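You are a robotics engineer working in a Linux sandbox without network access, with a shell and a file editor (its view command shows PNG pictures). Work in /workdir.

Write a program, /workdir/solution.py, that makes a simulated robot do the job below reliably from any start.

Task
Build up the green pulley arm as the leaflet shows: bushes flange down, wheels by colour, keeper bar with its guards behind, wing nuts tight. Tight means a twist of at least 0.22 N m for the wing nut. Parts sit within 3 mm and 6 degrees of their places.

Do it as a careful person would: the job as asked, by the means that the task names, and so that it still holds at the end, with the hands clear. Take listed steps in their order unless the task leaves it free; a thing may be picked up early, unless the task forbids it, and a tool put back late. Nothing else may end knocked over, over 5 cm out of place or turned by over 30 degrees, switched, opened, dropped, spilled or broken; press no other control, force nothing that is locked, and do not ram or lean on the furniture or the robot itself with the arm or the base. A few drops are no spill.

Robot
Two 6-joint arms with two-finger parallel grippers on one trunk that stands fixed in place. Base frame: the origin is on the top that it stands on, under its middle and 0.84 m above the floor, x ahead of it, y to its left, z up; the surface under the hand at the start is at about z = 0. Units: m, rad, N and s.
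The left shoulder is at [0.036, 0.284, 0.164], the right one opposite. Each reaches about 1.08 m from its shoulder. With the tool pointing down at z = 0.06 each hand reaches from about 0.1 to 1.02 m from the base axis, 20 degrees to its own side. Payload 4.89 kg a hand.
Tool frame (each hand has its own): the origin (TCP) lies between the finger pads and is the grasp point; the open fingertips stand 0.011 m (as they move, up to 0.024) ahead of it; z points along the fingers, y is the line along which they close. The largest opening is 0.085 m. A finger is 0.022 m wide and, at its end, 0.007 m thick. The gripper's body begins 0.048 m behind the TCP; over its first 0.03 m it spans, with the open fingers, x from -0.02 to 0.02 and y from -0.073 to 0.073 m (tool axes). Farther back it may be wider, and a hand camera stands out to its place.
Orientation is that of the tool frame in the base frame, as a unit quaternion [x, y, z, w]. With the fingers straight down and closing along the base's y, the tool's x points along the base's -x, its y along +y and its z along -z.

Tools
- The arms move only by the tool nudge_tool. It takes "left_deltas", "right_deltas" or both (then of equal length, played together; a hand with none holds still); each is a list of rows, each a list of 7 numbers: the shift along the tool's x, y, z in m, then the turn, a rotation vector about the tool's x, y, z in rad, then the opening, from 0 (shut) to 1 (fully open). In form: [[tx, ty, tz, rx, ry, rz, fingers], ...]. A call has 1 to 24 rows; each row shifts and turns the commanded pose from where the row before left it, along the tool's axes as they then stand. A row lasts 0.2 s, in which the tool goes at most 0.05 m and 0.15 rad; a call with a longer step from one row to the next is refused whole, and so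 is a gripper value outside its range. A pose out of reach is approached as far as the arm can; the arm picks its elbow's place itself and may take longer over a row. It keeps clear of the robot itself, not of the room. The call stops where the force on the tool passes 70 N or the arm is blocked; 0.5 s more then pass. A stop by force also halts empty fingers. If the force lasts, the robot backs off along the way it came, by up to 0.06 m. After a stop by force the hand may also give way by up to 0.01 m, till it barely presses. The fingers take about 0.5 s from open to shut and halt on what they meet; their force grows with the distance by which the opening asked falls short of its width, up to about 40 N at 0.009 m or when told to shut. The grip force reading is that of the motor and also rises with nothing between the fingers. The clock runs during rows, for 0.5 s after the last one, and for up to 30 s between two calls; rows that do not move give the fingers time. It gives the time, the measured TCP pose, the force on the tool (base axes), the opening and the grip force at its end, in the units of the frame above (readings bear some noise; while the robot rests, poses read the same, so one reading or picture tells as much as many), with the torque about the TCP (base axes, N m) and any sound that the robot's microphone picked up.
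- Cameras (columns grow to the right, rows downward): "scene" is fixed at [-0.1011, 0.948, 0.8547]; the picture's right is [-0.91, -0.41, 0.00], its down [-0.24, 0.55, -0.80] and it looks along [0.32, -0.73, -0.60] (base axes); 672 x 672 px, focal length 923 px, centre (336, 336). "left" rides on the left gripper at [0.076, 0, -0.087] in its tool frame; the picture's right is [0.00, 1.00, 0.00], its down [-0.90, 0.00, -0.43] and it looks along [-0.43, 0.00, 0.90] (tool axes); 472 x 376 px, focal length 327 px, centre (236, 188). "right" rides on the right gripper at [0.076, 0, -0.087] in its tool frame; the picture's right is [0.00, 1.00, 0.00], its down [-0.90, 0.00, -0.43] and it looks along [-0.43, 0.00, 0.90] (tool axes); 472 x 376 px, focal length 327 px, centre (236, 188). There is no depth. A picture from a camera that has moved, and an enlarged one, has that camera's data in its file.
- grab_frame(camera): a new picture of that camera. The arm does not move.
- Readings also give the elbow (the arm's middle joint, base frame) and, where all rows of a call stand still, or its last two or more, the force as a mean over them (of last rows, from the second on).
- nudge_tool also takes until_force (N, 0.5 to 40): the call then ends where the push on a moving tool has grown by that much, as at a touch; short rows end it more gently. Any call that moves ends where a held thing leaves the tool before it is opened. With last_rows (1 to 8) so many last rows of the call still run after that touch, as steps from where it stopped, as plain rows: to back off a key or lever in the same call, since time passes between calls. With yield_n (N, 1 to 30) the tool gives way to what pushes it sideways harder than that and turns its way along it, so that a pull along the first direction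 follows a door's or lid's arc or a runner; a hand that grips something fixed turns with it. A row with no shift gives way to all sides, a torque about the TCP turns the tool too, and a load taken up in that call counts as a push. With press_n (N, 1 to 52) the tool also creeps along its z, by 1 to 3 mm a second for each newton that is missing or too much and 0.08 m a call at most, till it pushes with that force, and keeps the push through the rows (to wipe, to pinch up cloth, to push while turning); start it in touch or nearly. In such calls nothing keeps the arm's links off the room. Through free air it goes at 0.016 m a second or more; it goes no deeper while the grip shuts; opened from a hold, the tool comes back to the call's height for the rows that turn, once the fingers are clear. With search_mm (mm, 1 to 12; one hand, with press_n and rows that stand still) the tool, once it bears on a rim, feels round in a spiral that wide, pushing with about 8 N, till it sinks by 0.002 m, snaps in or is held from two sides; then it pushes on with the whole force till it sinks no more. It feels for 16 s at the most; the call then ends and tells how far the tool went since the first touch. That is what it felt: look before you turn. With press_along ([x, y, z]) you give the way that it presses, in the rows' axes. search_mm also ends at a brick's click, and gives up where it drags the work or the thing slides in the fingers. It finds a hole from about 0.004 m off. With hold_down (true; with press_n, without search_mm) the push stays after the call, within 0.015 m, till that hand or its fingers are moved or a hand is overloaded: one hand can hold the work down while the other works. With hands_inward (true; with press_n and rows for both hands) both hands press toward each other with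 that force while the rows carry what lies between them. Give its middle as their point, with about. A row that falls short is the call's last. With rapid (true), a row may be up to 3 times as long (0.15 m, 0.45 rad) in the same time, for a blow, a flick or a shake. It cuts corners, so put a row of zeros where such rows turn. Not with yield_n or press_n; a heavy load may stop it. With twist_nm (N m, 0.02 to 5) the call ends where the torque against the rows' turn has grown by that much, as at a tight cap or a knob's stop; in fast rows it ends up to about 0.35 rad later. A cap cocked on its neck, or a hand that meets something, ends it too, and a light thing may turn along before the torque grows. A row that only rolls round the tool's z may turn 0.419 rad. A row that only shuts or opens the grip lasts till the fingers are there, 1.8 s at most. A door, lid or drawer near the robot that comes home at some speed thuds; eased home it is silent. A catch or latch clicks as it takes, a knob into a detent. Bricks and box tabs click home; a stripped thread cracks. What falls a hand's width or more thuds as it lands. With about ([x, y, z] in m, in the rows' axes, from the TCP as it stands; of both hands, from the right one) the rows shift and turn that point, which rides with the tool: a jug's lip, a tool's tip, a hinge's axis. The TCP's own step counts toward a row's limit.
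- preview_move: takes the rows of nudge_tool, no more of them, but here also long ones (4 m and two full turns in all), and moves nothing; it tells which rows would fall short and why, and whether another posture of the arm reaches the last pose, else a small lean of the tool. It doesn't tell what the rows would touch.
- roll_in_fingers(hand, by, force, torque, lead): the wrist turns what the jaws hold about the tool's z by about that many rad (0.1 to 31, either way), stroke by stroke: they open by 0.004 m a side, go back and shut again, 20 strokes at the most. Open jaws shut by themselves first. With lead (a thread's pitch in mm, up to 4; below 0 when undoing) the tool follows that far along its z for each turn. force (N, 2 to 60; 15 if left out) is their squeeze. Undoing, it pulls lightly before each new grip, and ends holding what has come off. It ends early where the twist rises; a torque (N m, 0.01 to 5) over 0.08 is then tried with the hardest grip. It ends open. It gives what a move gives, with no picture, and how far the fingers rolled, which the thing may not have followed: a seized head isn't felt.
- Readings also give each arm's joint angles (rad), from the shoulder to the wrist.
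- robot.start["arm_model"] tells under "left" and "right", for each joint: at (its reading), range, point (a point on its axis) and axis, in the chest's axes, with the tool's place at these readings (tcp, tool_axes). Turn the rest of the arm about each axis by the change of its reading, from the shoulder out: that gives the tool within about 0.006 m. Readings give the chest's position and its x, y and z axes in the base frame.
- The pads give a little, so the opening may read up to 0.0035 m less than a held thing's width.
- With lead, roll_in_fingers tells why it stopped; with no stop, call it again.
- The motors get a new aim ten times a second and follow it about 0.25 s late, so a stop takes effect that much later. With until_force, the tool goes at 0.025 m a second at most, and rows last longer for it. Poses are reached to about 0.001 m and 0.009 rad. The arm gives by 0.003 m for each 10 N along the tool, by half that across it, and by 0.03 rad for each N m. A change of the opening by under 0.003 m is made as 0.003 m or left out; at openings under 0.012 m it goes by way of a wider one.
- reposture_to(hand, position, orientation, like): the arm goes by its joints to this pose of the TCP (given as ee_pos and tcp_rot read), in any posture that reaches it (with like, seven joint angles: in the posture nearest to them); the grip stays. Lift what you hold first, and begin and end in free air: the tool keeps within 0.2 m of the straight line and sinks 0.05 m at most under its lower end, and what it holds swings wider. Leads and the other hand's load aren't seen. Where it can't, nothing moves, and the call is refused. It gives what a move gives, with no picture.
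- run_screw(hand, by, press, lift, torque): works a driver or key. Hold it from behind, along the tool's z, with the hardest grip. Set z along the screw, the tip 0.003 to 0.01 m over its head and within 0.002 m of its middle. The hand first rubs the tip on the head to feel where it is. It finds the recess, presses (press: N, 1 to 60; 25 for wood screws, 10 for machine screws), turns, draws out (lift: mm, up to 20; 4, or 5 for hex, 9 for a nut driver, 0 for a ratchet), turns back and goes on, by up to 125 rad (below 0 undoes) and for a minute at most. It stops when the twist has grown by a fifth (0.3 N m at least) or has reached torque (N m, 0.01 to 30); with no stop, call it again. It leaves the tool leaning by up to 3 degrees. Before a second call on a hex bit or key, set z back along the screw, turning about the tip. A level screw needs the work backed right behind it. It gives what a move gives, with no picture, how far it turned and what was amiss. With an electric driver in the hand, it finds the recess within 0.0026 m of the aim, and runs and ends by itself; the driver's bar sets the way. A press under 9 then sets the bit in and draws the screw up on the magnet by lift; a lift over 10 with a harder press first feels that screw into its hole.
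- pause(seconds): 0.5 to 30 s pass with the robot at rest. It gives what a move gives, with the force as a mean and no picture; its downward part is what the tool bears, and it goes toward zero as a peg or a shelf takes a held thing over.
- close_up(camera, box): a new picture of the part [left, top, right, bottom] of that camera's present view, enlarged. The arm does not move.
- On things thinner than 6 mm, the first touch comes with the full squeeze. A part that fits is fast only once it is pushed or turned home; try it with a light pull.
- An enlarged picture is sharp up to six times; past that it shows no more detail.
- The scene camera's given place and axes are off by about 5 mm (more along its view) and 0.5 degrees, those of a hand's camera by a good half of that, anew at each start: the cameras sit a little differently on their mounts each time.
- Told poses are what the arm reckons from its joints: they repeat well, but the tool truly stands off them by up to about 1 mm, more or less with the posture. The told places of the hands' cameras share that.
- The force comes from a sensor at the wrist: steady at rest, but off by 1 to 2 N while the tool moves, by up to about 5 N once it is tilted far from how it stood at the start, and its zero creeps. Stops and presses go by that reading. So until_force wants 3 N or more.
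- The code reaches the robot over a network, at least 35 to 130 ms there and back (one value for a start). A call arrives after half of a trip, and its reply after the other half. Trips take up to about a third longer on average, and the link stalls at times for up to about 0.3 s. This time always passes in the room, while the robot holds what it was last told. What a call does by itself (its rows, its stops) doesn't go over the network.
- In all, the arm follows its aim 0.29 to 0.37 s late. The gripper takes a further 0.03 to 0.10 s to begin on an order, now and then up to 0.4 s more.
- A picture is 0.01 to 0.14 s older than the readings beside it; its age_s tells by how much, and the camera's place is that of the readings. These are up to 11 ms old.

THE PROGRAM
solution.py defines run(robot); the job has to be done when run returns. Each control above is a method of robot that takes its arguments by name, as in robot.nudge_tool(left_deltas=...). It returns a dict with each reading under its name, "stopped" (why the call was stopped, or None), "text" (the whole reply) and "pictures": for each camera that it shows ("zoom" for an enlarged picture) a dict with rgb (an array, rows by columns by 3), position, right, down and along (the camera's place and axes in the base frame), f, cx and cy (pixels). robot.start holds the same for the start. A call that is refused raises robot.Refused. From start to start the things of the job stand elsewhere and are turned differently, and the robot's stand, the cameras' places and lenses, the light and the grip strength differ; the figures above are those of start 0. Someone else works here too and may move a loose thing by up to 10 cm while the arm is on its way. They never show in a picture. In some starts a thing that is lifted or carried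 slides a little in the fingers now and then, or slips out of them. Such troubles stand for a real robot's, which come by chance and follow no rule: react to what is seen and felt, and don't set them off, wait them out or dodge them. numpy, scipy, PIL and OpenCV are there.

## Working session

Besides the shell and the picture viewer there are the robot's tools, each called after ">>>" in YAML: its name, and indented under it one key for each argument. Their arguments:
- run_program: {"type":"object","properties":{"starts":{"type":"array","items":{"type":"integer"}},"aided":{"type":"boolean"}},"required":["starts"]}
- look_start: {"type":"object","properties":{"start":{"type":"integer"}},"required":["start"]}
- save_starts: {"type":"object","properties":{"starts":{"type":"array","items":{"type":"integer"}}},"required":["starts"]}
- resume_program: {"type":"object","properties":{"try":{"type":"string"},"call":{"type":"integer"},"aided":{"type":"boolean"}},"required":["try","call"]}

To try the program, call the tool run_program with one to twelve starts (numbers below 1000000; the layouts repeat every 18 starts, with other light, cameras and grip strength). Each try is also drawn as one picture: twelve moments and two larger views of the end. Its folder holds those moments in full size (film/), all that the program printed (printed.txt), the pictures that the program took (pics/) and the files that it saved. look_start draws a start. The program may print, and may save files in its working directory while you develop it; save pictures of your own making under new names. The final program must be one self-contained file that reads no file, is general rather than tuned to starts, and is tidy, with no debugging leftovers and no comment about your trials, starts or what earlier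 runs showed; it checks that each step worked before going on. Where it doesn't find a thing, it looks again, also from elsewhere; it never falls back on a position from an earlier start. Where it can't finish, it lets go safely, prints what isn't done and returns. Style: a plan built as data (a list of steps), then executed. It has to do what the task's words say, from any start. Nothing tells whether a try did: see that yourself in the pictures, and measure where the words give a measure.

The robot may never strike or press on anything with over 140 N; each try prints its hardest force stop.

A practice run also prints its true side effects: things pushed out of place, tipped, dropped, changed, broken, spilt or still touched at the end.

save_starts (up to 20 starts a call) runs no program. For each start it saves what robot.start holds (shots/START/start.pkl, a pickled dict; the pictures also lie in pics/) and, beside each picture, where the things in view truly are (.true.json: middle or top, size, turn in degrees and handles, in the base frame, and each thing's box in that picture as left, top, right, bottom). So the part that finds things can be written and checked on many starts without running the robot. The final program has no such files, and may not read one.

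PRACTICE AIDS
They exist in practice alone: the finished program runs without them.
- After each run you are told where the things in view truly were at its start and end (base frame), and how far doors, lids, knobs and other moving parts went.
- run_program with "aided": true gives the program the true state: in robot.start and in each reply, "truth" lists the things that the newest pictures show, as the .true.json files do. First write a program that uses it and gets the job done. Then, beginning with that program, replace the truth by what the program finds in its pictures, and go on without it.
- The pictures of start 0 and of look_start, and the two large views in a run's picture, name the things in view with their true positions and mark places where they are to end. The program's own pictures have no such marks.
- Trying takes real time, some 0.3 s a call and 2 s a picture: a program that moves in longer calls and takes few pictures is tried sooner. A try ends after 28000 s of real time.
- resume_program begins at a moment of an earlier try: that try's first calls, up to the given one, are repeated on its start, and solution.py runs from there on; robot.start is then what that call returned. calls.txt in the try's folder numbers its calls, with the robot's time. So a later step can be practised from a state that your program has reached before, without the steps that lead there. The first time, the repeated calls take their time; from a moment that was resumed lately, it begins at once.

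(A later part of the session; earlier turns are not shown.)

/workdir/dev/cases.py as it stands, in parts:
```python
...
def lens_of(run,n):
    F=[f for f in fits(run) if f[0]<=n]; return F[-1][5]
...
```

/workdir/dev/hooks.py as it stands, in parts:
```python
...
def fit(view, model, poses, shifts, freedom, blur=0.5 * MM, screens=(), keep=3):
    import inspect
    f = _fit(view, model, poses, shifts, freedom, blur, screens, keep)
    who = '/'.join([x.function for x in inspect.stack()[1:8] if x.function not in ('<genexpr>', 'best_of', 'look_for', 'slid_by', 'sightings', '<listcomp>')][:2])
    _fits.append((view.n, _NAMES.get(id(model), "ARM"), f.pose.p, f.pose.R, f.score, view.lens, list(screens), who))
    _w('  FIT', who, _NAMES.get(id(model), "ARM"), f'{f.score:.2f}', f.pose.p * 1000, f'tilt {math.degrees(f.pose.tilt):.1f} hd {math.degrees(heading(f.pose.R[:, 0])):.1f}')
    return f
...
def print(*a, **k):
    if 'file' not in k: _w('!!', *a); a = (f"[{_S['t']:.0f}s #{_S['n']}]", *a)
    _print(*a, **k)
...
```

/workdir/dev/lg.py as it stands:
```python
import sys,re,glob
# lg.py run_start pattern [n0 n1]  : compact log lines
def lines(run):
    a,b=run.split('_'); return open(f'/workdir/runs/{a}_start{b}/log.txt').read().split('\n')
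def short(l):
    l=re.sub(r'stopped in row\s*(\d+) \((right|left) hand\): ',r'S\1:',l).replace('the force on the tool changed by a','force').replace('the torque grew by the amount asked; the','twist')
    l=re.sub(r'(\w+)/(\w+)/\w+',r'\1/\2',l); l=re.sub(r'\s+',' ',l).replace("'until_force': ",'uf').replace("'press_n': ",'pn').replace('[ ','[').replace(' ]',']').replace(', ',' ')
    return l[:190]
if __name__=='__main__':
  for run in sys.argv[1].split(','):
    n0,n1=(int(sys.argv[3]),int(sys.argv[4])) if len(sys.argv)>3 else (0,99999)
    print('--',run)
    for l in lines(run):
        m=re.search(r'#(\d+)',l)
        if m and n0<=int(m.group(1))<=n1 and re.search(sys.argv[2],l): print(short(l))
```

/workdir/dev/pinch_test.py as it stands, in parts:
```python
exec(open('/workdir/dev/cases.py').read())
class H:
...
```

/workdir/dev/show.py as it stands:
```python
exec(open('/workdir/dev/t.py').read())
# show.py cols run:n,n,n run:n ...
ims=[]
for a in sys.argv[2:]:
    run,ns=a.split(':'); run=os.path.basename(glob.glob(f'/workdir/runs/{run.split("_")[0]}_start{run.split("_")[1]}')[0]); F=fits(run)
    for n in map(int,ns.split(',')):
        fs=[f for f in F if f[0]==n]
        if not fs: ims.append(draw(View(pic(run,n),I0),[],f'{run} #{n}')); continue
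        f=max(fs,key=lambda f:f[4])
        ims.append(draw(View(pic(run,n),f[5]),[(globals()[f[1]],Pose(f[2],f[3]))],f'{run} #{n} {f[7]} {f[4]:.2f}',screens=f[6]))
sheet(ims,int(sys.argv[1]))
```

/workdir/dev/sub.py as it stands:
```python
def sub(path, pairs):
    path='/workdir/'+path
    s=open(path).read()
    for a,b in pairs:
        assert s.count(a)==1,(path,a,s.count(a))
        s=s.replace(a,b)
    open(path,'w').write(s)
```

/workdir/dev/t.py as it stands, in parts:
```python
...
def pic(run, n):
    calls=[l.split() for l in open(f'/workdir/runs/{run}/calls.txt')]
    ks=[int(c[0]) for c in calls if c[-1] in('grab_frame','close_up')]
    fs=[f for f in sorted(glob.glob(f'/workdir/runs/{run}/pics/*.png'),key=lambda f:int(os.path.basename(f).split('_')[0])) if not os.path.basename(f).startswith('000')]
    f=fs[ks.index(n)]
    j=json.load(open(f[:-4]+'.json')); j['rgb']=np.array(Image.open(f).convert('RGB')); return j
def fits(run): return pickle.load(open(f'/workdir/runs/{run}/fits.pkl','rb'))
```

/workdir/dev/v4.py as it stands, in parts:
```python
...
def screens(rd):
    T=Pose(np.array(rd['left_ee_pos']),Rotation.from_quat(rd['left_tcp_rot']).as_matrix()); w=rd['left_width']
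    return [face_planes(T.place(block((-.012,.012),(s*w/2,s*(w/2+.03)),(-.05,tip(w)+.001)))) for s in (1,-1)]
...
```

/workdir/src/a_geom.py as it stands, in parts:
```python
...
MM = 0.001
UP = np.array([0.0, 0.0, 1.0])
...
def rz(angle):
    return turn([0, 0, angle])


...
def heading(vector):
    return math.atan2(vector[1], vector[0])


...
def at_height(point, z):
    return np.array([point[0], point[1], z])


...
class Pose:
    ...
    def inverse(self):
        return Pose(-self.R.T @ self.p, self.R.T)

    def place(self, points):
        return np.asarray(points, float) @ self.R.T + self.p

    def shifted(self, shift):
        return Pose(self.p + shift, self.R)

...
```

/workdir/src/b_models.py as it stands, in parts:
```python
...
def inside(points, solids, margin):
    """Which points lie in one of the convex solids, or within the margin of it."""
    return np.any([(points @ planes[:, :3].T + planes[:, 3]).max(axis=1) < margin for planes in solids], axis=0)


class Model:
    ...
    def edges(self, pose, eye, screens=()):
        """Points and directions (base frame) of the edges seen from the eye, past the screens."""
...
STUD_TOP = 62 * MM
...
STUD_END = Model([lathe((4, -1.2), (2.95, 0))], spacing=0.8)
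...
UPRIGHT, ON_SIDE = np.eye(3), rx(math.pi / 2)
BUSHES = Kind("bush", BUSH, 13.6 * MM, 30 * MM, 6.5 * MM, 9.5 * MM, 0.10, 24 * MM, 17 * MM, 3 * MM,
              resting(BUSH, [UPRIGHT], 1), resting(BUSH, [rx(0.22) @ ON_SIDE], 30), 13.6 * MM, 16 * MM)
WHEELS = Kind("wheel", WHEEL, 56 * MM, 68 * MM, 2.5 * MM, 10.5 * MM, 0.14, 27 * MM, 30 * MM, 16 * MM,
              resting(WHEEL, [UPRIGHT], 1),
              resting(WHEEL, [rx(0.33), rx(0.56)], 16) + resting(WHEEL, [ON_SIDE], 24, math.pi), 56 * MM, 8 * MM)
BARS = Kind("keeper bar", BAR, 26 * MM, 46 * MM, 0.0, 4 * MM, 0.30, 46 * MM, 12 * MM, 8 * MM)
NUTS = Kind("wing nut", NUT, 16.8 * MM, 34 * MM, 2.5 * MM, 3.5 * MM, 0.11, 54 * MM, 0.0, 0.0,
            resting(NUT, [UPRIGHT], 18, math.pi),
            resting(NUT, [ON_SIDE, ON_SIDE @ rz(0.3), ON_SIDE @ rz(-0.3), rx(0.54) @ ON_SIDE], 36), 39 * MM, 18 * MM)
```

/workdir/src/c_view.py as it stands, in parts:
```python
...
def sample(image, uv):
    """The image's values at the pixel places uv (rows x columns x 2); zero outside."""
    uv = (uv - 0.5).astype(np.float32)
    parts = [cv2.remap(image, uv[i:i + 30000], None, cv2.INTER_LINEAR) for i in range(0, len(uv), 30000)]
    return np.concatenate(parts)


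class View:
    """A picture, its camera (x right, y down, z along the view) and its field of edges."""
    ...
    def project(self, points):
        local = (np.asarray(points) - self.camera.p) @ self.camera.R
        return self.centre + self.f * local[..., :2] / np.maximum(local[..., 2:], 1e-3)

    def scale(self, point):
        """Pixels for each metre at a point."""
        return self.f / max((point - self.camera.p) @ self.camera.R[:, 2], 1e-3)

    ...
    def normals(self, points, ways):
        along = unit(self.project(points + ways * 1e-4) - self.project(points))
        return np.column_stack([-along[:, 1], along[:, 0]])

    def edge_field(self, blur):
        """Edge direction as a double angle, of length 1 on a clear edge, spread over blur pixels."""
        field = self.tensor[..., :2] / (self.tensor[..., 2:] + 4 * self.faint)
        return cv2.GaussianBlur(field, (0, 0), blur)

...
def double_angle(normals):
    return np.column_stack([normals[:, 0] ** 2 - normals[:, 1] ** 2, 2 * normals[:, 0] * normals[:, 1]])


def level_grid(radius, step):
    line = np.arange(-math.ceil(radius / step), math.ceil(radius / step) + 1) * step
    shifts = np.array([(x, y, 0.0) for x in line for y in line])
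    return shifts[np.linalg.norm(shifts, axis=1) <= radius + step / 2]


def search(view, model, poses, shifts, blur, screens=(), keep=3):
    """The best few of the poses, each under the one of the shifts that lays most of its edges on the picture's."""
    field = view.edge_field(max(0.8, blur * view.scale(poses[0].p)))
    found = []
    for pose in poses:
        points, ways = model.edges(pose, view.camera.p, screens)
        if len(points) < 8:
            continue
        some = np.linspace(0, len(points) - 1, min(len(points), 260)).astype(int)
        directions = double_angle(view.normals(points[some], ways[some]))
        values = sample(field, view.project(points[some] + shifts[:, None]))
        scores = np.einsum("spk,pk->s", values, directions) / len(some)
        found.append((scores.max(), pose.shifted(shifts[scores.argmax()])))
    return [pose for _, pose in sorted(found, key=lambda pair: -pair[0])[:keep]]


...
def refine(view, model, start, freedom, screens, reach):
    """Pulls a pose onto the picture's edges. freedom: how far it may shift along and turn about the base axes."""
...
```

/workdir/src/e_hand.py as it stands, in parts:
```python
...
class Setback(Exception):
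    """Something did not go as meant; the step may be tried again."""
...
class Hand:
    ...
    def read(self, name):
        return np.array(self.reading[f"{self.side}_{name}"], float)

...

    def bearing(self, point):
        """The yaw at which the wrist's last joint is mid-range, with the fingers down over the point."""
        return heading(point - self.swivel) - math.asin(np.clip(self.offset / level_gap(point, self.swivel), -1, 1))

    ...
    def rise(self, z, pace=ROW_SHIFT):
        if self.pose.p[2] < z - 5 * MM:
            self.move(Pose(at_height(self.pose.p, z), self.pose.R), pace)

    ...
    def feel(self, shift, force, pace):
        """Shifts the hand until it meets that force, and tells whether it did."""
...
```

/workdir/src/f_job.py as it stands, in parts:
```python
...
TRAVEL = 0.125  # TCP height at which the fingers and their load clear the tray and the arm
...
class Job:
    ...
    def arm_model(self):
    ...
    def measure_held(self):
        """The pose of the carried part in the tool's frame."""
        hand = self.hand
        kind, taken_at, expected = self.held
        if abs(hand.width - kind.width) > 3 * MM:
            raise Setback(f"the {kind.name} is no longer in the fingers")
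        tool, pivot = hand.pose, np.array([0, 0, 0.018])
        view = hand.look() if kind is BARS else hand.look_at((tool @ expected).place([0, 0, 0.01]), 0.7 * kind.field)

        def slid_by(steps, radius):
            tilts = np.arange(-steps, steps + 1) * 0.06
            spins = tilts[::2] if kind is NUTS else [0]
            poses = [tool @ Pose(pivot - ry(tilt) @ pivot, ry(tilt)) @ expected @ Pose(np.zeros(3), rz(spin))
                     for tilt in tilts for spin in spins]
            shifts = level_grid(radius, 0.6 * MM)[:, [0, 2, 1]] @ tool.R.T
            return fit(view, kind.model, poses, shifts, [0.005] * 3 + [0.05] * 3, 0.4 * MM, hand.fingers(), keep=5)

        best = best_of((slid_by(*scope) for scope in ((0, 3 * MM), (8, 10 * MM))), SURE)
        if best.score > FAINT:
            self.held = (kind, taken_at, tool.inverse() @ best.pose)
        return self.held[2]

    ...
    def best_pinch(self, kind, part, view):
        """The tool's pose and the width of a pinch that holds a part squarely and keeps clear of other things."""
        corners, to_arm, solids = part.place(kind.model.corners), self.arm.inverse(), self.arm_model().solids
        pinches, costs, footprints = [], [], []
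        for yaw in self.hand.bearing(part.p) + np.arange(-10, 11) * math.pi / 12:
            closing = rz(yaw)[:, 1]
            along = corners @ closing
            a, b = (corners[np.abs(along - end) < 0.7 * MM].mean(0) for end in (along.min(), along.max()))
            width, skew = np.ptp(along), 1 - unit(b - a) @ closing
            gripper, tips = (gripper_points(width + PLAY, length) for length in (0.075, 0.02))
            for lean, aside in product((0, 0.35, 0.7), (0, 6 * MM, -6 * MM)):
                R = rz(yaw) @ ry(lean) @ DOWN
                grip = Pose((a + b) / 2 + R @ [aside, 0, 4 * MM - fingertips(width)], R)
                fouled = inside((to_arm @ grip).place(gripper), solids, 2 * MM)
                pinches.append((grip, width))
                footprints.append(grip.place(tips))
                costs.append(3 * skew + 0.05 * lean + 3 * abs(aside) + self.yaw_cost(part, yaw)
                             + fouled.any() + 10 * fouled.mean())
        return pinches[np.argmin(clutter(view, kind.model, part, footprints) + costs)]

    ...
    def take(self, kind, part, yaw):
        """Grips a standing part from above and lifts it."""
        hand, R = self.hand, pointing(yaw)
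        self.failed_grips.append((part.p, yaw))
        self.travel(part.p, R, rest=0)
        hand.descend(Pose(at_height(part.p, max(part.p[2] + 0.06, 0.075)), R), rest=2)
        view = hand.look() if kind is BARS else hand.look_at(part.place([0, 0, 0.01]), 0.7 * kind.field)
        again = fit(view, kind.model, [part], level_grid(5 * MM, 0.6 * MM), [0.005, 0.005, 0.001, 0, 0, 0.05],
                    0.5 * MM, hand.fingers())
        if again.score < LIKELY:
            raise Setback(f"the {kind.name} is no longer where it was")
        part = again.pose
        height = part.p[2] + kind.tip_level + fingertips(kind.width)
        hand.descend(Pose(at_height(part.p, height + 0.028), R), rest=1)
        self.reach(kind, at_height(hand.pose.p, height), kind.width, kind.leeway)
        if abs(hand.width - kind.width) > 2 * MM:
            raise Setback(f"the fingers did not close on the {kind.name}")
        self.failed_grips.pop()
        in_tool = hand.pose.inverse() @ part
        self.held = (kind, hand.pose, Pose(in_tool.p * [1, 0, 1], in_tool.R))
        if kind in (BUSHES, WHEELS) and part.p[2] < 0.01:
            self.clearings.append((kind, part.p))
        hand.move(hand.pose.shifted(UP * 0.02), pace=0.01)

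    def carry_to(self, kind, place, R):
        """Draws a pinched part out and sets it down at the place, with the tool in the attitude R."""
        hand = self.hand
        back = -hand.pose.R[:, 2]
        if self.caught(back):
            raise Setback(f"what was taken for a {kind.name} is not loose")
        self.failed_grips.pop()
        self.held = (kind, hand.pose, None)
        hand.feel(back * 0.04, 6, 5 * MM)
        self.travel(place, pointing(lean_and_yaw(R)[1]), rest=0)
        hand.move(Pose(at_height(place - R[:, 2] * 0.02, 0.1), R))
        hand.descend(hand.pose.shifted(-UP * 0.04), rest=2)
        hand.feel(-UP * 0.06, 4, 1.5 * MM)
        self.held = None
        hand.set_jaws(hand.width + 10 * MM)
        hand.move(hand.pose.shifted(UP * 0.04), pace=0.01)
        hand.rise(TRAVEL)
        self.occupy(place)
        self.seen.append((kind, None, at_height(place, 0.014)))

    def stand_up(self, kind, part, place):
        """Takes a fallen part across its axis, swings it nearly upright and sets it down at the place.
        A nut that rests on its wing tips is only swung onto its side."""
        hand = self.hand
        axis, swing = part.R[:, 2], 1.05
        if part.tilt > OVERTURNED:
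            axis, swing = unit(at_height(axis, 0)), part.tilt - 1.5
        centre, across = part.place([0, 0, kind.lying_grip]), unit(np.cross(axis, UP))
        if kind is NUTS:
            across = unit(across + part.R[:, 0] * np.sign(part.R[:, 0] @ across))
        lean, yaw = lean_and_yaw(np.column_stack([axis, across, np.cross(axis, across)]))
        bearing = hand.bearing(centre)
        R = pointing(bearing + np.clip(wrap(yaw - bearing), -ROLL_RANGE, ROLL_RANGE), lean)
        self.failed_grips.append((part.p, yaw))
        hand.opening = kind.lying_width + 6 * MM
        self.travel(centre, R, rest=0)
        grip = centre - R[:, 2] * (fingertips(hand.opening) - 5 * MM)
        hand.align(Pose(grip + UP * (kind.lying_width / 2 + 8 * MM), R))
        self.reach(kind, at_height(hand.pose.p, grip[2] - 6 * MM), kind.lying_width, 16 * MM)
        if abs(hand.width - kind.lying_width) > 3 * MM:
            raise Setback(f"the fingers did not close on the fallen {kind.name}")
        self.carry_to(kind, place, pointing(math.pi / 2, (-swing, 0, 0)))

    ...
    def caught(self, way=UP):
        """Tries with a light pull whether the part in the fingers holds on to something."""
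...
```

```bash
cd /workdir && tail -n 75 src/f_job.py; cat dev/hooks.py dev/stat.py dev/sub.py; ls; ls tries 2>/dev/null | tail -20
```

```text
    def fit_part(self, kind, station):
        """Sees to it that the part is on its stud and home."""
        part = self.resume(kind, station)
        if part is None:
            self.fetch(kind, station)
            self.slide_on(kind, station)
            part = self.seen_on_stud(kind, station)
        if part is not None and (kind is WHEELS or part.p[2] > kind.seat + 1.8 * MM):
            self.press_home(kind, station)
            part = self.seen_on_stud(kind, station)
        if part is None or part.p[2] > kind.seat + 1.8 * MM:
            raise Setback(f"the {kind.name} is not home")
        self.fitted.add((kind, station))

    def start_thread(self, station):
        """Sets the carried nut on its stud and turns it until a light pull shows that the thread has taken."""
        hand = self.hand
        for _ in range(3):
            held = self.hold_over(NUTS, station, hand.bearing(self.studs[station]) + 2.75)
            if not hand.feel(-UP * 7 * MM, 4, 1 * MM):
                continue
            step = hand.row(rotation=hand.pose.R.T @ -UP * ROW_TURN)
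            hand.send([step] * round((hand.roll - STROKE_END) / ROW_TURN), press_n=5, about=[float(v) for v in held.p])
            if self.caught():
                self.held = None
                hand.set_jaws(0.05)
                return lean_and_yaw(hand.pose.R)[1]
        raise Setback("the wing nut's thread does not take")

    def wind_tight(self, at_rest):
        """Turns the gripped nut on in small steps, until two in a row have met the full twist, or one much more."""
        hand, twists = self.hand, [0.0, 0.0]
        while min(twists[-2:]) < TIGHT and twists[-1] < 1.35 * TIGHT:
            if hand.roll < 0.08 - ROLL_RANGE or len(twists) > 26:
                raise Setback("the wing nut is not tight yet")
            hand.send(hand.roll_rows(0.08, 0.04))
            twists.append(hand.twist - at_rest)

    def screw_down(self, station, wings):
        """Runs a started nut down in half turns and tightens it. wings: the heading of its wings."""
        hand, place = self.hand, self.studs[station]
        lowest = hand.bearing(place) + STROKE_END + 0.3
        hand.opening = 0.05
        grip = Pose(at_height(place, NUTS.seat + 3.5 * MM + fingertips(NUTS.width)),
                    pointing(lowest + (wings - lowest) % math.pi))
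        if level_gap(hand.pose.p, place) > 5 * MM:
            self.travel(place, grip.R, rest=0)
        else:
            hand.send(hand.roll_rows(-2.9))
        hand.align(grip)
        for _ in range(20):
            at_rest = hand.twist
            hand.set_jaws(0)
            if abs(hand.width - NUTS.width) > 2.5 * MM:
                raise Setback("the fingers did not close on the wing nut's hub")
            if hand.send(hand.roll_rows(hand.roll - STROKE_END), twist_nm=0.12):
                self.wind_tight(at_rest)
                hand.set_jaws(0.05)
                return hand.rise(TRAVEL)
            hand.opening = 0.05
            hand.send([hand.row()] + hand.roll_rows(-math.pi))
        raise Setback("the wing nut does not get tight")

    def fit_nut(self, station):
        nut = self.resume(NUTS, station)
        if nut is None:
            self.fetch(NUTS, station)
            self.screw_down(station, self.start_thread(station))
        else:
            self.screw_down(station, heading(nut.R[:, 0]))
        nut = self.seen_on_stud(NUTS, station)
        if nut is None or nut.p[2] > NUTS.seat + 2.5 * MM:
            raise Setback("the wing nut is not down on the bar")



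# ================= development hooks =================
import pickle as _pk, traceback as _tb, time as _tm
np.set_printoptions(suppress=True, linewidth=250, precision=1)
_log = open('log.txt', 'w', buffering=1); _fits = []; _TR = {}; _S = {'n': 0, 't': 0, 'truth': None}
def _w(*a): print(f"{_S['t']:6.1f} #{_S['n']}", *a, file=_log)
_NAMES = {id(v): k for k, v in list(globals().items()) if isinstance(v, Model)}
class _Robot:
    def __init__(s, r): s._r = r; s.start = r.start; s.Refused = r.Refused
    def __getattr__(s, name):
        def call(**kw):
            out = getattr(s._r, name)(**kw); _S['n'] += 1; _S['t'] = out.get('time_s', _S['t'])
            if out.get('truth'): _S['truth'] = _TR[_S['n']] = out['truth']
            for p in out.get('pictures', {}).values(): p['n'] = _S['n']
            if 'right_ee_pos' in out and 'left_deltas' not in kw:
                R = Rotation.from_quat(out['right_tcp_rot']).as_matrix(); lean, yaw = lean_and_yaw(R)
                import inspect
                who = [f.function for f in inspect.stack()[1:7] if f.function not in ('send', '_dsend', 'run', '_run')][:3]
                snd = [l for l in out['text'].split('\n') if any(k in l for k in ('sound', 'heard', 'thud', 'crack', 'click'))]
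                _w('/'.join(who), {k: v for k, v in kw.items() if k not in ('right_deltas', 'about', 'seconds')} or '', 'p', np.array(out['right_ee_pos']) * 1000,
                   f"ln {np.degrees(lean[:2])} yw {math.degrees(yaw):.1f} j {out['right_joint angles'][6]:.2f} F", out['right_contact_force'], 'Tz', out['right_torque'][2], f"w {out['right_width']*1000:.1f}", (out['stopped'] or '')[:75], *snd)
            return out
        return call
_vi = View.__init__
def _vinit(s, picture, lens): _vi(s, picture, lens); s.n = picture.get('n', 0); s.lens = lens
View.__init__ = _vinit
_fit = fit
def fit(view, model, poses, shifts, freedom, blur=0.5 * MM, screens=(), keep=3):
    import inspect
    f = _fit(view, model, poses, shifts, freedom, blur, screens, keep)
    who = '/'.join([x.function for x in inspect.stack()[1:8] if x.function not in ('<genexpr>', 'best_of', 'look_for', 'slid_by', 'sightings', '<listcomp>')][:2])
    _fits.append((view.n, _NAMES.get(id(model), "ARM"), f.pose.p, f.pose.R, f.score, view.lens, list(screens), who))
    _w('  FIT', who, _NAMES.get(id(model), "ARM"), f'{f.score:.2f}', f.pose.p * 1000, f'tilt {math.degrees(f.pose.tilt):.1f} hd {math.degrees(heading(f.pose.R[:, 0])):.1f}')
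    return f
def _wrapm(name):
    f = getattr(Job, name)
    def g(s, *a, **k):
        r = f(s, *a, **k)
        if name == 'measure_held': _w('  HELD', r.p * 1000, np.degrees(turn_vector(r.R @ DOWN))[:2] if 0 else np.degrees(r.R[:2, 2]))
        if name == 'grip_yaw': _w('  YAW', round(math.degrees(r)))
        if name == 'best_pinch': _w('  PINCH', r[0].p * 1000, np.degrees(lean_and_yaw(r[0].R)[0][:2]), round(math.degrees(lean_and_yaw(r[0].R)[1])), 'w', round(r[1] * 1000))
        return r
    setattr(Job, name, g)
for _n in ('measure_held', 'grip_yaw', 'best_pinch'): _wrapm(_n)
_print = print
def print(*a, **k):
    if 'file' not in k: _w('!!', *a); a = (f"[{_S['t']:.0f}s #{_S['n']}]", *a)
    _print(*a, **k)
def _step(name, action):
    def g(job, *a):
        _w('== STEP', name); _S['job'] = job; action(job, *a)
        if action is Job.calibrate: _w('LENS', job.hand.lens * 1000)
        if action is Job.read_leaflet: _w('COLOURS', job.colours)
    return g
PLAN = [(n, _step(n, a), r) for n, a, r in PLAN]
_run = run
def run(robot):
    t0 = _tm.process_time()
    try: _run(_Robot(robot))
    except Exception: _tb.print_exc(); _tb.print_exc(file=_log)
    _pk.dump(_fits, open('fits.pkl', 'wb')); _pk.dump(_TR, open('truth.pkl', 'wb')); _print('time', _S['t'], 'cpu', round(_tm.process_time() - t0))
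import sys,glob,re,pickle,numpy as np
for run in sorted(glob.glob(f'/workdir/runs/{sys.argv[1]}_*')):
    L=open(run+'/log.txt').read().split('\n'); out=[]; step=''
    tw=[];prev=None
    for l in L:
        if '== STEP' in l: step=l.split('STEP')[1]
        if 'HELD' in l:
            v=[float(x) for x in re.findall(r'-?\d+\.\d*',l.split('HELD')[1])]
            nom={'bush':32,'wheel':22.3,'bar':23.5,'nut':26.2}; z=[n for k,n in nom.items() if k in step][0]
            if abs(v[0])>2 or abs(v[2]-z)>2 or abs(v[3])>2.5 or abs(v[4])>3.2: out.append(('HELD',l.split()[1],step[-16:],v))
        if 'left the tool' in l and 'rise' not in l: out.append(('LEFT',l.split()[1],l.split()[2]))
        if 'heard' in l: out.append(('SOUND',l.split()[1],l.split('heard')[1][:20]))
        m=re.search(r'wind_tight.*Tz (\S+)',l)
        if m: prev=float(m.group(1))
        elif prev is not None: tw.append(prev); prev=None
    F=pickle.load(open(run+'/fits.pkl','rb')); by={}
    for f in F:
        if 'find_part' in f[7] or f[7].startswith(('take','measure_','seen_on_stud/fit')): by.setdefault((f[0],f[7],f[1]),[]).append(f[4])
    low=[(k[0],k[1].split('/')[0],k[2],round(max(v),2)) for k,v in by.items() if max(v)<0.53]
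    pulls=[re.search(r'F \[.*, (\S+)\] Tz',l).group(1) for l in L if 'shift/caught/start_thread' in l][::2]
    print(run.split('/')[-1],'holds',sum('HELD' in l for l in L),'twist',tw,'pull',' '.join(pulls),out,low)
def sub(path, pairs):
    path='/workdir/'+path
    s=open(path).read()
    for a,b in pairs:
        assert s.count(a)==1,(path,a,s.count(a))
        s=s.replace(a,b)
    open(path,'w').write(s)
build.sh
dev
pics
runs
shots
solution.py
src
start0
view
```

```bash
cd /workdir && python3 dev/lg.py 023_83 '.' 440 475 | cut -c1-220; python3 dev/show.py 2 023_73:293,297
```

```text
-- 023_83
 620.1 #440 feel/reach {uf4} p [345.7 -45.3 42.3] ln [0.1 0.1] yw -90.1 j 2.20 F [0.1 -0.6 0.8] Tz 0.02 w 46.0 
 621.4 #441 set_jaws/reach p [345.6 -45.3 42.3] ln [-0.1 -0.1] yw -90.2 j 2.21 F [-0.1 -0.3 0.8] Tz 0.02 w 26.0 
 621.4 #441 DROP keeper bar row 0 of 2
 623.9 #442 move/take p [345.6 -45.4 62.3] ln [-0.1 -0.1] yw -90.2 j 2.21 F [-0.4 -0.4 0.7] Tz -0.01 w 0.0 
 625.1 #443 move/rise p [345.5 -45.3 124.8] ln [-0. -0.2] yw -90.2 j 2.21 F [-0.3 -0.8 0.7] Tz 0.01 w 0.0 
 626.6 #444 move/travel p [266.1 -87. 125.4] ln [-0.1 -0.1] yw -90.2 j 2.24 F [0.2 -0.5 0.7] Tz 0.0 w 0.0 
 626.6 #445 FIT measure_stud/hold_over STUD_END 0.78 [232.4 -36.3 62.] tilt 0.0 hd 0.0
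 626.6 #445 !! fit the keeper bar: the keeper bar is no longer in the fingers
 627.9 #446 set_jaws/let_go p [266.1 -87. 125.4] ln [-0.1 -0.1] yw -90.2 j 2.24 F [0.2 -0.5 0.7] Tz 0.02 w 16.0 
 627.9 #446 == STEP fit the keeper bar
 631.6 #447 move/travel p [272. -36.1 124.9] ln [0. 0.3] yw 0.0 j 0.75 F [0.2 -0.9 0.7] Tz 0.01 w 16.0 
 631.6 #448 FIT seen_on_stud/resume BAR 0.17 [230.5 -77.1 43.2] tilt 1.2 hd -90.0
 634.5 #449 move/travel p [359.3 18.8 451.2] ln [0.1 12.5] yw 0.0 j 0.64 F [-0.3 -0.2 0.3] Tz 0.0 w 85.1 
 634.5 #450 FIT recognise_strip/find_bar BAR 0.75 [346.5 -44. 19.1] tilt 0.0 hd -90.1
 638.9 #451 move/travel p [347. -44.2 160.1] ln [-0.1 -0.2] yw -89.8 j 2.20 F [0.2 -0.9 1.0] Tz 0.04 w 46.4 
 638.9 #452 FIT find_bar/fetch BAR 0.77 [345.9 -45.4 18.2] tilt 0.7 hd -90.0
 640.0 #453 move/travel p [345.5 -45.5 124.6] ln [0.1 0.1] yw -89.8 j 2.20 F [-0.1 -0.6 1.1] Tz 0.03 w 46.4 
 642.7 #454 feel/descend {uf6} p [345.6 -45.3 78.9] ln [-0.1 0.1] yw -89.8 j 2.20 F [-0.5 -0.7 0.7] Tz 0.01 w 46.4 
 644.1 #455 move/descend p [345.6 -45.4 77.7] ln [-0.1 0.1] yw -89.8 j 2.20 F [-0.6 -0.5 0.8] Tz 0.02 w 46.4 
 644.1 #456 FIT take/fetch BAR 0.79 [346. -45. 18.8] tilt 0.7 hd -90.0
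 645.3 #457 feel/descend {uf6} p [346.2 -44.6 70.9] ln [-0.1 0.1] yw -89.8 j 2.20 F [0.0 -1.0 1.1] Tz 0.02 w 46.4 
 646.5 #458 move/descend p [346.2 -44.6 70.8] ln [-0.1 0.1] yw -90.3 j 2.21 F [-0.2 -0.9 1.0] Tz 0.01 w 46.4 
 650.2 #459 feel/reach {uf4} p [346.1 -44.5 42.2] ln [-0.1 0.1] yw -90.3 j 2.21 F [0.0 -0.8 0.8] Tz 0.01 w 46.4 
 652.1 #460 set_jaws/reach p [346.1 -44.5 42.2] ln [0.1 0.1] yw -90.3 j 2.21 F [-0.9 -1.0 2.9] Tz -0.04 w 26.0 
 653.4 #461 move/take p [345.8 -44.7 62.5] ln [-0.1 0.1] yw -90.3 j 2.21 F [0.0 -1.0 -0.7] Tz 0.0 w 26.0 
 654.6 #462 move/rise p [345.8 -44.7 124.4] ln [-0.1 0.1] yw -90.3 j 2.21 F [-0.1 -0.6 0.5] Tz 0.01 w 23.2 
 655.2 #463 move/travel p [338.2 -49.4 124.6] ln [0.1 0.1] yw -90.3 j 2.21 F [0.3 -1.0 0.7] Tz 0.02 w 0.0 S1:the held thing left the tool; the commanded 
 656.8 #464 move/travel p [267.2 -86.6 124.7] ln [-0.1 0.1] yw -90.3 j 2.24 F [0.1 -0.6 0.6] Tz 0.0 w 0.0 
 656.8 #465 FIT measure_stud/hold_over STUD_END 0.80 [232.2 -36.5 62.] tilt 0.0 hd 0.0
 656.8 #465 !! fit the keeper bar: the keeper bar is no longer in the fingers
 658.0 #466 set_jaws/let_go p [267.2 -86.6 124.7] ln [-0.1 0.1] yw -90.3 j 2.24 F [0.1 -0.7 0.6] Tz 0.0 w 16.0 
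 658.0 #466 == STEP fit the keeper bar
 661.8 #467 move/travel p [271.2 -35.8 125.] ln [0. -0.3] yw 0.0 j 0.76 F [0.1 -1.0 0.5] Tz -0.01 w 16.0 
 661.8 #468 FIT seen_on_stud/resume BAR 0.17 [230.5 -77.1 42.7] tilt 0.5 hd -90.0
 664.6 #469 move/travel p [361.9 19.2 449.9] ln [0. 12.9] yw -0.1 j 0.64 F [0.1 0.1 0.2] Tz 0.02 w 85.1 
 664.6 #470 FIT recognise_strip/find_bar BAR 0.78 [346.2 -44.5 19.3] tilt 0.0 hd -90.1
 669.0 #471 move/travel p [346.4 -44.2 160.] ln [0.1 0.2] yw -89.9 j 2.20 F [0.4 -0.6 0.9] Tz 0.03 w 46.0 
 669.0 #472 FIT find_bar/fetch BAR 0.76 [345.8 -46.2 18.2] tilt 0.6 hd -90.0
 670.2 #473 move/travel p [346. -45.9 124.9] ln [-0. -0.2] yw -90.3 j 2.21 F [0.2 -0.6 1.0] Tz -0.01 w 46.0 
 672.9 #474 feel/descend {uf6} p [345.8 -45.9 78.] ln [0.1 -0.2] yw -90.3 j 2.20 F [-0.1 -0.6 0.9] Tz 0.05 w 46.0 
 674.3 #475 move/descend p [345.9 -45.9 77.9] ln [-0.1 -0.1] yw -89.8 j 2.20 F [-0.3 -1.1 1.2] Tz 0.01 w 46.0 
```

View /workdir/view/a.png

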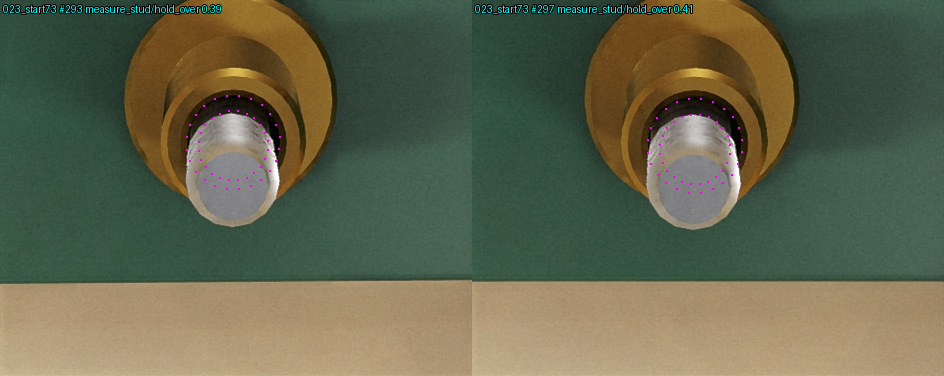

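```bash
cd /workdir && python3 dev/lg.py 023_73 'STUD_END|ARM|!!' 1 420 | cut -c1-200; cat dev/cases.py; cat dev/show.py | head -40
```

```text
-- 023_73
 9.9 #5 FIT recognise_strip/find_arm ARM 0.82 [236.1 24.6 -2.6] tilt 0.0 hd -89.8
 41.0 #31 FIT recognise_strip/find_arm ARM 0.80 [231.6 23.5 -2.5] tilt 0.0 hd -90.0
 63.3 #51 FIT measure_stud/hold_over STUD_END 0.82 [231.8 142.7 62.] tilt 0.0 hd 0.0
 83.8 #66 FIT measure_stud/hold_over STUD_END 0.80 [231.9 143. 62.] tilt 0.0 hd 0.0
 83.8 #66 !! fit the bush on stud 1: the bush is no longer in the fingers
 105.6 #83 FIT measure_stud/hold_over STUD_END 0.76 [231.8 142.9 62.] tilt 0.0 hd 0.0
 142.1 #109 FIT measure_stud/hold_over STUD_END 0.74 [231.6 62.7 62.] tilt 0.0 hd 0.0
 159.7 #123 !! fit the bush on stud 2: the bush is not home
 180.3 #139 FIT measure_stud/hold_over STUD_END 0.70 [231.6 62.7 62.] tilt 0.0 hd 0.0
 260.2 #193 FIT measure_stud/hold_over STUD_END 0.80 [231.6 -17.3 62.] tilt 0.0 hd 0.0
 336.7 #243 FIT measure_stud/hold_over STUD_END 0.82 [231.6 -97.3 62.] tilt 0.0 hd 0.0
 377.6 #270 FIT measure_stud/hold_over STUD_END 0.73 [231.2 142.9 62.] tilt 0.0 hd 0.0
 377.6 #270 !! fit the wheel on stud 1: the wheel is no longer in the fingers
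 405.7 #293 FIT measure_stud/hold_over STUD_END 0.39 [228. 142.7 62.] tilt 0.0 hd 0.0
 408.5 #295 FIT recognise_strip/find_arm ARM 0.78 [230.9 23.7 -2.8] tilt 0.0 hd -90.0
 408.5 #295 FIT recognise_strip/find_arm ARM 0.21 [503.5 -358.6 0.2] tilt 0.0 hd -71.2
 413.3 #297 FIT measure_stud/hold_over STUD_END 0.41 [227.8 142.8 62.] tilt 0.0 hd 0.0
 413.3 #297 !! fit the wheel on stud 1: the stud was not found
 454.8 #325 FIT measure_stud/hold_over STUD_END 0.70 [230.9 142.6 62.] tilt 0.0 hd 0.0
 517.4 #368 FIT measure_stud/hold_over STUD_END 0.71 [231.1 62.7 62.] tilt 0.0 hd 0.0
 517.4 #368 !! fit the wheel on stud 2: the wheel is no longer in the fingers
 589.6 #416 FIT measure_stud/hold_over STUD_END 0.71 [231.3 62.6 62.] tilt 0.0 hd 0.0
exec(open('/workdir/dev/t.py').read())
def truth_at(run, n):
    T = pickle.load(open(f'/workdir/runs/{run}/truth.pkl','rb')); ks=[k for k in T if k<=n]
    return T[max(ks)] if ks else []
def pics_between(run,n0,n1):
    calls=[l.split() for l in open(f'/workdir/runs/{run}/calls.txt')]
    return [(int(c[0]),c[-1]) for c in calls if c[-1] in('grab_frame','close_up') and n0<=int(c[0])<=n1]
def lens_of(run,n):
    F=[f for f in fits(run) if f[0]<=n]; return F[-1][5]
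def tfind(run,n,name):
    return [t for t in truth_at(run,n) if name in t['name']]
exec(open('/workdir/dev/t.py').read())
# show.py cols run:n,n,n run:n ...
ims=[]
for a in sys.argv[2:]:
    run,ns=a.split(':'); run=os.path.basename(glob.glob(f'/workdir/runs/{run.split("_")[0]}_start{run.split("_")[1]}')[0]); F=fits(run)
    for n in map(int,ns.split(',')):
        fs=[f for f in F if f[0]==n]
        if not fs: ims.append(draw(View(pic(run,n),I0),[],f'{run} #{n}')); continue
        f=max(fs,key=lambda f:f[4])
        ims.append(draw(View(pic(run,n),f[5]),[(globals()[f[1]],Pose(f[2],f[3]))],f'{run} #{n} {f[7]} {f[4]:.2f}',screens=f[6]))
sheet(ims,int(sys.argv[1]))
```

```bash
cd /workdir && cat dev/t.py; cat > dev/stud_test.py <<'EOF'
exec(open('/workdir/dev/cases.py').read())
run='023_start73'
for n in (270,293,297,325):
    v=View(pic(run,n),lens_of(run,n)); exp=np.array([0.2312,0.1429,0.062])
    field=v.edge_field(max(0.8,0.25*MM*v.scale(exp)))
    pose=Pose(exp,UPRIGHT); pts,ways=STUD_END.edges(pose,v.camera.p)
    sh=level_grid(6*MM,0.3*MM)
    d=double_angle(v.normals(pts,ways)); sc=np.einsum('spk,pk->s',sample(field,v.project(pts+sh[:,None])),d)/len(pts)
    o=np.argsort(-sc)[:6]
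    print(n,[(tuple((sh[i][:2]*1000).round(1)),round(float(sc[i]),2)) for i in o], refine(v,STUD_END,pose,[0.01,0.01,0,0,0,0],(),0.75*MM).score)
EOF
python3 dev/stud_test.py; python3 dev/show.py 2 023_73:270,325
```

```text
import sys, pickle, glob, time
for _f in sorted(glob.glob('/workdir/src/[a-z]_*.py')): exec(compile(open(_f).read(), _f, 'exec'))
from PIL import Image, ImageDraw
np.set_printoptions(suppress=True, linewidth=200, precision=3)
I0 = np.zeros(7)
CAL = pickle.load(open('/workdir/dev/cal.pkl','rb'))
S12 = [0,2,4,5,7,8,11,12,13,14,15,16]
def L(run, n): return pickle.load(open(f'/workdir/runs/{run}/{n}.pkl', 'rb'))
def tru(d, name): return [t for t in d['truth'] if name in t['name']]
def draw(view, items=(), text='', k=1, screens=()):
    im = Image.fromarray(view.rgb.astype(np.uint8)); im = im.resize((im.width*k, im.height*k), Image.BICUBIC); D = ImageDraw.Draw(im)
    for model, pose in items:
        for u, v in view.project(model.edges(pose, view.camera.p, screens)[0]) * k:
            D.rectangle([u-.5, v-.5, u+.5, v+.5], fill=(255, 0, 255))
    D.text((3, 3), text, fill=(0, 255, 255), stroke_width=1, stroke_fill=(0,0,0)); return im
def sheet(ims, cols, name='a', scale=1):
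    ims = [im.resize((int(im.width*scale), int(im.height*scale)), Image.LANCZOS) if scale != 1 else im for im in ims]
    w, h = max(i.width for i in ims), max(i.height for i in ims)
    W = Image.new('RGB', (w*cols, h*((len(ims)+cols-1)//cols)))
    for i, im in enumerate(ims): W.paste(im, (i%cols*w, i//cols*h))
    W.save(f'/workdir/view/{name}.png')
import json, os
def pic(run, n):
    calls=[l.split() for l in open(f'/workdir/runs/{run}/calls.txt')]
    ks=[int(c[0]) for c in calls if c[-1] in('grab_frame','close_up')]
    fs=[f for f in sorted(glob.glob(f'/workdir/runs/{run}/pics/*.png'),key=lambda f:int(os.path.basename(f).split('_')[0])) if not os.path.basename(f).startswith('000')]
    f=fs[ks.index(n)]
    j=json.load(open(f[:-4]+'.json')); j['rgb']=np.array(Image.open(f).convert('RGB')); return j
def fits(run): return pickle.load(open(f'/workdir/runs/{run}/fits.pkl','rb'))
270 [((np.float64(0.0), np.float64(0.0)), 0.31), ((np.float64(0.3), np.float64(0.0)), 0.28), ((np.float64(-3.3), np.float64(0.0)), 0.28), ((np.float64(-0.3), np.float64(0.0)), 0.28), ((np.float64(0.0), np.float64(-0.3)), 0.27), ((np.float64(-3.3), np.float64(0.3)), 0.27)] 0.7306046628565849
293 [((np.float64(-3.3), np.float64(-0.3)), 0.3), ((np.float64(0.0), np.float64(-0.3)), 0.3), ((np.float64(-3.3), np.float64(0.0)), 0.3), ((np.float64(0.3), np.float64(-0.3)), 0.29), ((np.float64(-3.3), np.float64(-0.6)), 0.28), ((np.float64(-3.6), np.float64(0.0)), 0.28)] 0.7384597214589865
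297 [((np.float64(-3.6), np.float64(-0.3)), 0.29), ((np.float64(-3.6), np.float64(0.0)), 0.29), ((np.float64(-0.3), np.float64(-0.3)), 0.29), ((np.float64(0.0), np.float64(-0.3)), 0.29), ((np.float64(-3.6), np.float64(-0.6)), 0.28), ((np.float64(-3.9), np.float64(-0.3)), 0.27)] 0.7631413585950299
325 [((np.float64(-0.3), np.float64(-0.3)), 0.3), ((np.float64(-3.9), np.float64(-0.3)), 0.28), ((np.float64(-3.6), np.float64(-0.3)), 0.28), ((np.float64(0.0), np.float64(-0.3)), 0.27), ((np.float64(-3.9), np.float64(0.0)), 0.27), ((np.float64(-3.6), np.float64(-0.6)), 0.27)] 0.6986832139067493
```

```bash
cd /workdir && cp -r src dev/src_v2 && cat > /tmp/p.py <<'EOF'
exec(open('/workdir/dev/sub.py').read())
sub('src/c_view.py',[
('''    """The best few of the poses, each under the one of the shifts that lays most of its edges on the picture's."""
''','''    """The few shifted poses that lay most of the model's edges on the picture's."""
'''),
('''        found.append((scores.max(), pose.shifted(shifts[scores.argmax()])))
''','''        for _ in range(math.ceil(keep / len(poses))):
            shift = shifts[scores.argmax()]
            found.append((scores.max(), pose.shifted(shift)))
            scores[np.linalg.norm(shifts - shift, axis=1) < 5 * blur] = -1
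''')])
sub('src/e_hand.py',[
('''    def bearing(self, point):
''','''    def holds(self, width):
        """Whether the opening is that of a grip on a thing so wide. The pads give a little."""
        return -4 * MM < self.width - width < 2.5 * MM

    def bearing(self, point):
''')])
sub('src/f_job.py',[
('''        if abs(hand.width - kind.width) > 3 * MM:
''','''        if not hand.holds(kind.width):
'''),
('''        if abs(hand.width - kind.width) > 2 * MM:
''','''        if not hand.holds(kind.width):
'''),
('''        if abs(hand.width - kind.lying_width) > 3 * MM:
''','''        if not hand.holds(kind.lying_width):
'''),
('''            if abs(hand.width - NUTS.width) > 2.5 * MM:
''','''            if not hand.holds(NUTS.width):
'''),
('''        back = -hand.pose.R[:, 2]
        if self.caught(back):
            raise Setback(f"what was taken for a {kind.name} is not loose")
        self.failed_grips.pop()
        self.held = (kind, hand.pose, None)
        hand.feel(back * 0.04, 6, 5 * MM)
''','''        taken_at, back = hand.pose, -hand.pose.R[:, 2]
        if self.caught(back) or hand.feel(back * 0.06, 4, 3 * MM):
            hand.feel(taken_at.p - hand.pose.p, 8, 3 * MM)
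            raise Setback(f"the {kind.name} does not come free")
        self.failed_grips.pop()
        self.held = (kind, taken_at, None)
'''),
('''                fouled = inside((to_arm @ grip).place(gripper), solids, 2 * MM)
''','''                fouled = inside((to_arm @ grip).place(gripper), solids, 2 * MM)
                drawn = np.vstack([body - R[:, 2] * back for back in np.arange(0.015, 0.061, 0.005)])
                hooked = inside(to_arm.place(drawn), solids, 1 * MM).any()
'''),
('''                             + fouled.any() + 10 * fouled.mean())
''','''                             + hooked + fouled.any() + 10 * fouled.mean())
'''),
('''        corners, to_arm, solids = part.place(kind.model.corners), self.arm.inverse(), self.arm_model().solids
''','''        corners, body = part.place(kind.model.corners), part.place(kind.model.points[::6])
        to_arm, solids = self.arm.inverse(), self.arm_model().solids
'''),
('''                break
        hand.rise(TRAVEL)

    def resume''','''                break
        hand.shift(UP * 0.015, 3 * MM)
        hand.rise(TRAVEL)

    def resume'''),
])
EOF
python3 /tmp/p.py && ./build.sh dev/hooks.py && python3 dev/stud_test.py >/dev/null; python3 dev/lg.py 023_83 '.' 400 414 | cut -c1-200; cat dev/pinch_test.py; ls runs | tail -40 | tr '\n' ' '
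```

```text
-- 023_83
 560.0 #400 FIT seen_on_stud/fit_part WHEEL 0.89 [231.3 -197.2 33.4] tilt 0.7 hd 0.6
 561.2 #401 move/travel p [231.6 -196.6 125.7] ln [0.1 -0.1] yw -0.1 j 0.42 F [-0.4 -0.3 0.8] Tz 0.01 w 30.0 
 563.2 #402 feel/descend {uf6} p [231. -197.2 98.8] ln [0.1 -0.1] yw -0.1 j 0.42 F [-0.3 -0.6 0.9] Tz 0.02 w 29.6 
 564.3 #403 move/descend p [231. -197.2 98.6] ln [-0.2 0.3] yw 0.5 j 0.41 F [-0.3 -0.6 1.2] Tz 0.03 w 29.6 
 565.5 #404 move/align p [230.9 -197.4 95.8] ln [0.1 -0.1] yw -0.1 j 0.42 F [0.1 -0.7 0.6] Tz 0.02 w 29.6 
 566.6 #405 move/align p [230.9 -197.3 93.6] ln [0.1 -0.1] yw -0.1 j 0.42 F [-0.3 -0.7 1.1] Tz 0.04 w 29.6 
 569.4 #406 feel/press_home {uf5} p [231. -197.5 73.5] ln [0.1 -0.1] yw -0.1 j 0.42 F [0.0 -0.8 1.8] Tz 0.01 w 30.0 S11:forces much as
 570.9 #407 shift/press_home p [231.1 -197.3 73.4] ln [0. -0.] yw -0.1 j 0.42 F [-2.8 -1.5 13.2] Tz 0.0 w 30.0 
 572.5 #408 shift/press_home p [231.5 -196.5 73.2] ln [0. -0.] yw -0.1 j 0.42 F [-6.2 -3.2 25.3] Tz 0.01 w 31.2 
 574.7 #409 shift/press_home p [231.9 -196.4 71.8] ln [0.1 -0.1] yw -0.0 j 0.42 F [-5.0 -2.7 31.4] Tz 0.03 w 28.9 
 576.3 #410 shift/press_home p [232. -196.2 68.3] ln [0.1 -0.] yw 0.0 j 0.42 F [-5.9 -2.9 32.4] Tz 0.03 w 28.9 
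 577.8 #411 shift/press_home p [232.4 -196.3 66.5] ln [0. -0.] yw 0.0 j 0.42 F [-8.0 -3.9 39.7] Tz 0.02 w 28.9 
 578.6 #412 move/rise p [231.9 -196.4 66.7] ln [0. -0.] yw 0.0 j 0.42 F [-1.6 -1.8 5.5] Tz 0.02 w 26.4 S2:the force on the tool passed its limit at 71
 580.3 #413 move/rise p [233. -196.2 66.4] ln [0.1 -0.] yw 0.0 j 0.42 F [-0.3 -0.4 1.0] Tz 0.03 w 30.0 
 580.3 #413 !! fit the wheel on stud 4: the right hand did not get through: S2:the force on the tool p
 581.5 #414 move/rise p [233.3 -195.8 124.6] ln [0.1 -0.1] yw -0.1 j 0.42 F [-0.3 -0.7 1.1] Tz 0.0 w 30.0 
 581.5 #414 == STEP fit the wheel on stud 4
exec(open('/workdir/dev/cases.py').read())
class H:
    swivel=np.array([0.036,-0.1,0.16]); offset=0
    def bearing(s,p): return 0.35+p[1]*2
C=[('67',317,WHEELS,1,0),('72',438,WHEELS,3,0),('73',244,WHEELS,1,0),('73',474,WHEELS,3,0),('75',238,WHEELS,1,0),('80',333,WHEELS,3,0),('83',356,WHEELS,1,0),('83',524,WHEELS,3,0),
('72',156,BUSHES,0,0),('56',701,NUTS,4,1),('67',911,NUTS,4,1),('80',568,NUTS,4,1),('86',762,NUTS,4,0),('86',788,NUTS,4,0),('86',822,NUTS,4,0)]
ims=[]
for s,n,kind,w,bar in C:
    run='022_start'+s; F=fits(run); v=View(pic(run,n),lens_of(run,n))
    arm=[f for f in F if f[1]=='ARM' and f[0]<60 and f[4]>0.6][-1]
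    j=Job.__new__(Job); j.hand=H(); j.arm=Pose(at_height(arm[2],0),arm[3]); j.failed_grips=[]; j.fitted={(WHEELS,i) for i in range(w)}|({(BARS,1)} if bar else set())
    r=recognise(v,kind,v.on_level(v.size/2,0.018),14*MM,FLOORS); t0=time.time()
    g,wd=j.best_pinch(kind,r.pose,v); lean,yaw=lean_and_yaw(g.R)
    im=draw(v,[(kind.model,r.pose)],f'{s} #{n} yaw {math.degrees(yaw):.0f} lean {math.degrees(np.linalg.norm(lean)):.0f} w{wd*1000:.0f} aw {j.awkward(kind,r.pose)} {time.time()-t0:.1f}s'); D=ImageDraw.Draw(im)
    for u,vv in v.project(g.place(gripper_points(wd+PLAY,0.011))): D.ellipse([u-2,vv-2,u+2,vv+2],fill=(0,255,0))
    ims.append(im)
sheet(ims,5,scale=0.6)
015_start4 015_start8 016_start11 017_start0 018_start0 019_start14 020_start0 020_start1 020_start11 020_start14 020_start4 020_start8 021_start56 021_start57 021_start59 021_start60 021_start61 021_start63 021_start64 021_start66 021_start67 021_start69 021_start70 021_start71 022_start56 022_start67 022_start72 022_start73 022_start75 022_start80 022_start83 022_start86 023_start56 023_start67 023_start72 023_start73 023_start75 023_start80 023_start83 023_start86 
```

```bash
cd /workdir && cat > dev/seen_test.py <<'EOF'
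exec(open('/workdir/dev/cases.py').read())
K={'BUSH':BUSHES,'WHEEL':WHEELS,'BAR':BARS,'NUT':NUTS}
import re
out=[]
for run in sorted(os.path.basename(r) for r in glob.glob('/workdir/runs/023_*')+glob.glob('/workdir/runs/021_start5*')):
    F=fits(run); L=open(f'/workdir/runs/{run}/log.txt').read().split('\n')
    step={}; cur=None
    for l in L:
        if '== STEP' in l: cur=l
        m=re.match(r'\s*\S+ #(\d+)\s+FIT seen_on_stud',l)
        if m: step[int(m.group(1))]=cur
    for f in F:
        if not f[7].startswith('seen_on_stud') or f[1] in('NUT',): continue
        kind=K[f[1]]; v=View(pic(run,f[0]),f[5]); screens=f[6]
        # stud tops from the screens
        tops=[]
        for pl in screens[2:]:
            side=pl[np.abs(pl[:,2])<0.1]; c=np.linalg.lstsq(side[:,:2],-side[:,3]-0.004,rcond=None)[0]; tops.append(np.array([*c,STUD_TOP]))
        if kind is BARS: origin=np.mean(tops,0); att=[rz(heading(tops[-1]-tops[0]))]
        else: origin=tops[int(step[f[0]].strip()[-1])-1]; att=[UPRIGHT]
        heights = np.arange(kind.seat - 2 * MM, STUD_TOP + 2 * MM, 0.8 * MM)
        shifts = np.vstack([level_grid(1.2 * MM, 0.6 * MM) + UP * (z - kind.seat) for z in heights])
        g = fit(v, kind.model, [Pose(at_height(origin, kind.seat), R) for R in att], shifts,[0.003] * 3 + [0.03] * 3, 0.4 * MM, screens)
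        out.append((f[1],f[4],g.score,f[2][2]*1000,g.pose.p[2]*1000,run,f[0]))
for k in('BUSH','WHEEL','BAR'):
    o=[x for x in out if x[0]==k]
    print(k,len(o),'neg old/new',[(round(x[1],2),round(x[2],2)) for x in o if x[1]<0.5])
    print('  changed',[(round(x[1],2),round(x[2],2),round(x[3],1),round(x[4],1),x[5][-2:],x[6]) for x in o if x[1]>=0.5 and abs(x[3]-x[4])>0.4], 'min pos',min(x[2] for x in o if x[1]>=.5))
EOF
python3 dev/seen_test.py & python3 dev/pinch_test.py; wait
```

```text
BUSH 69 neg old/new [(0.04, 0.05), (0.05, 0.05), (0.05, 0.06), (0.05, 0.06), (0.05, 0.07), (0.05, 0.06), (0.05, 0.07), (0.06, 0.06), (0.03, 0.05), (0.03, 0.09), (0.03, 0.06), (0.09, 0.09), (0.06, 0.08), (0.05, 0.06), (0.05, 0.06), (0.08, 0.08), (0.08, 0.08), (0.05, 0.11), (0.05, 0.07), (0.05, 0.09), (0.06, 0.06), (0.07, 0.07), (0.07, 0.07), (0.05, 0.08), (0.05, 0.06), (0.06, 0.07), (0.04, 0.08)]
  changed [] min pos 0.7261605710439866
WHEEL 97 neg old/new [(0.1, 0.11), (0.1, 0.12), (0.15, 0.15), (0.14, 0.15), (0.14, 0.16), (0.13, 0.17), (0.17, 0.17), (0.11, 0.11), (0.09, 0.1), (0.09, 0.12), (0.12, 0.13), (0.11, 0.11), (0.09, 0.09), (0.1, 0.1), (0.09, 0.09), (0.1, 0.1), (0.09, 0.09), (0.09, 0.09), (0.12, 0.13), (0.15, 0.16), (0.13, 0.13), (0.12, 0.13), (0.11, 0.13), (0.11, 0.11), (0.12, 0.12), (0.13, 0.13)]
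  changed [] min pos 0.6514549522545117
BAR 17 neg old/new [(0.18, 0.18), (0.16, 0.16), (0.17, 0.17), (0.17, 0.17), (0.16, 0.16), (0.17, 0.17), (0.15, 0.15), (0.21, 0.21), (0.17, 0.17), (0.17, 0.17)]
  changed [] min pos 0.6257722020040302
```

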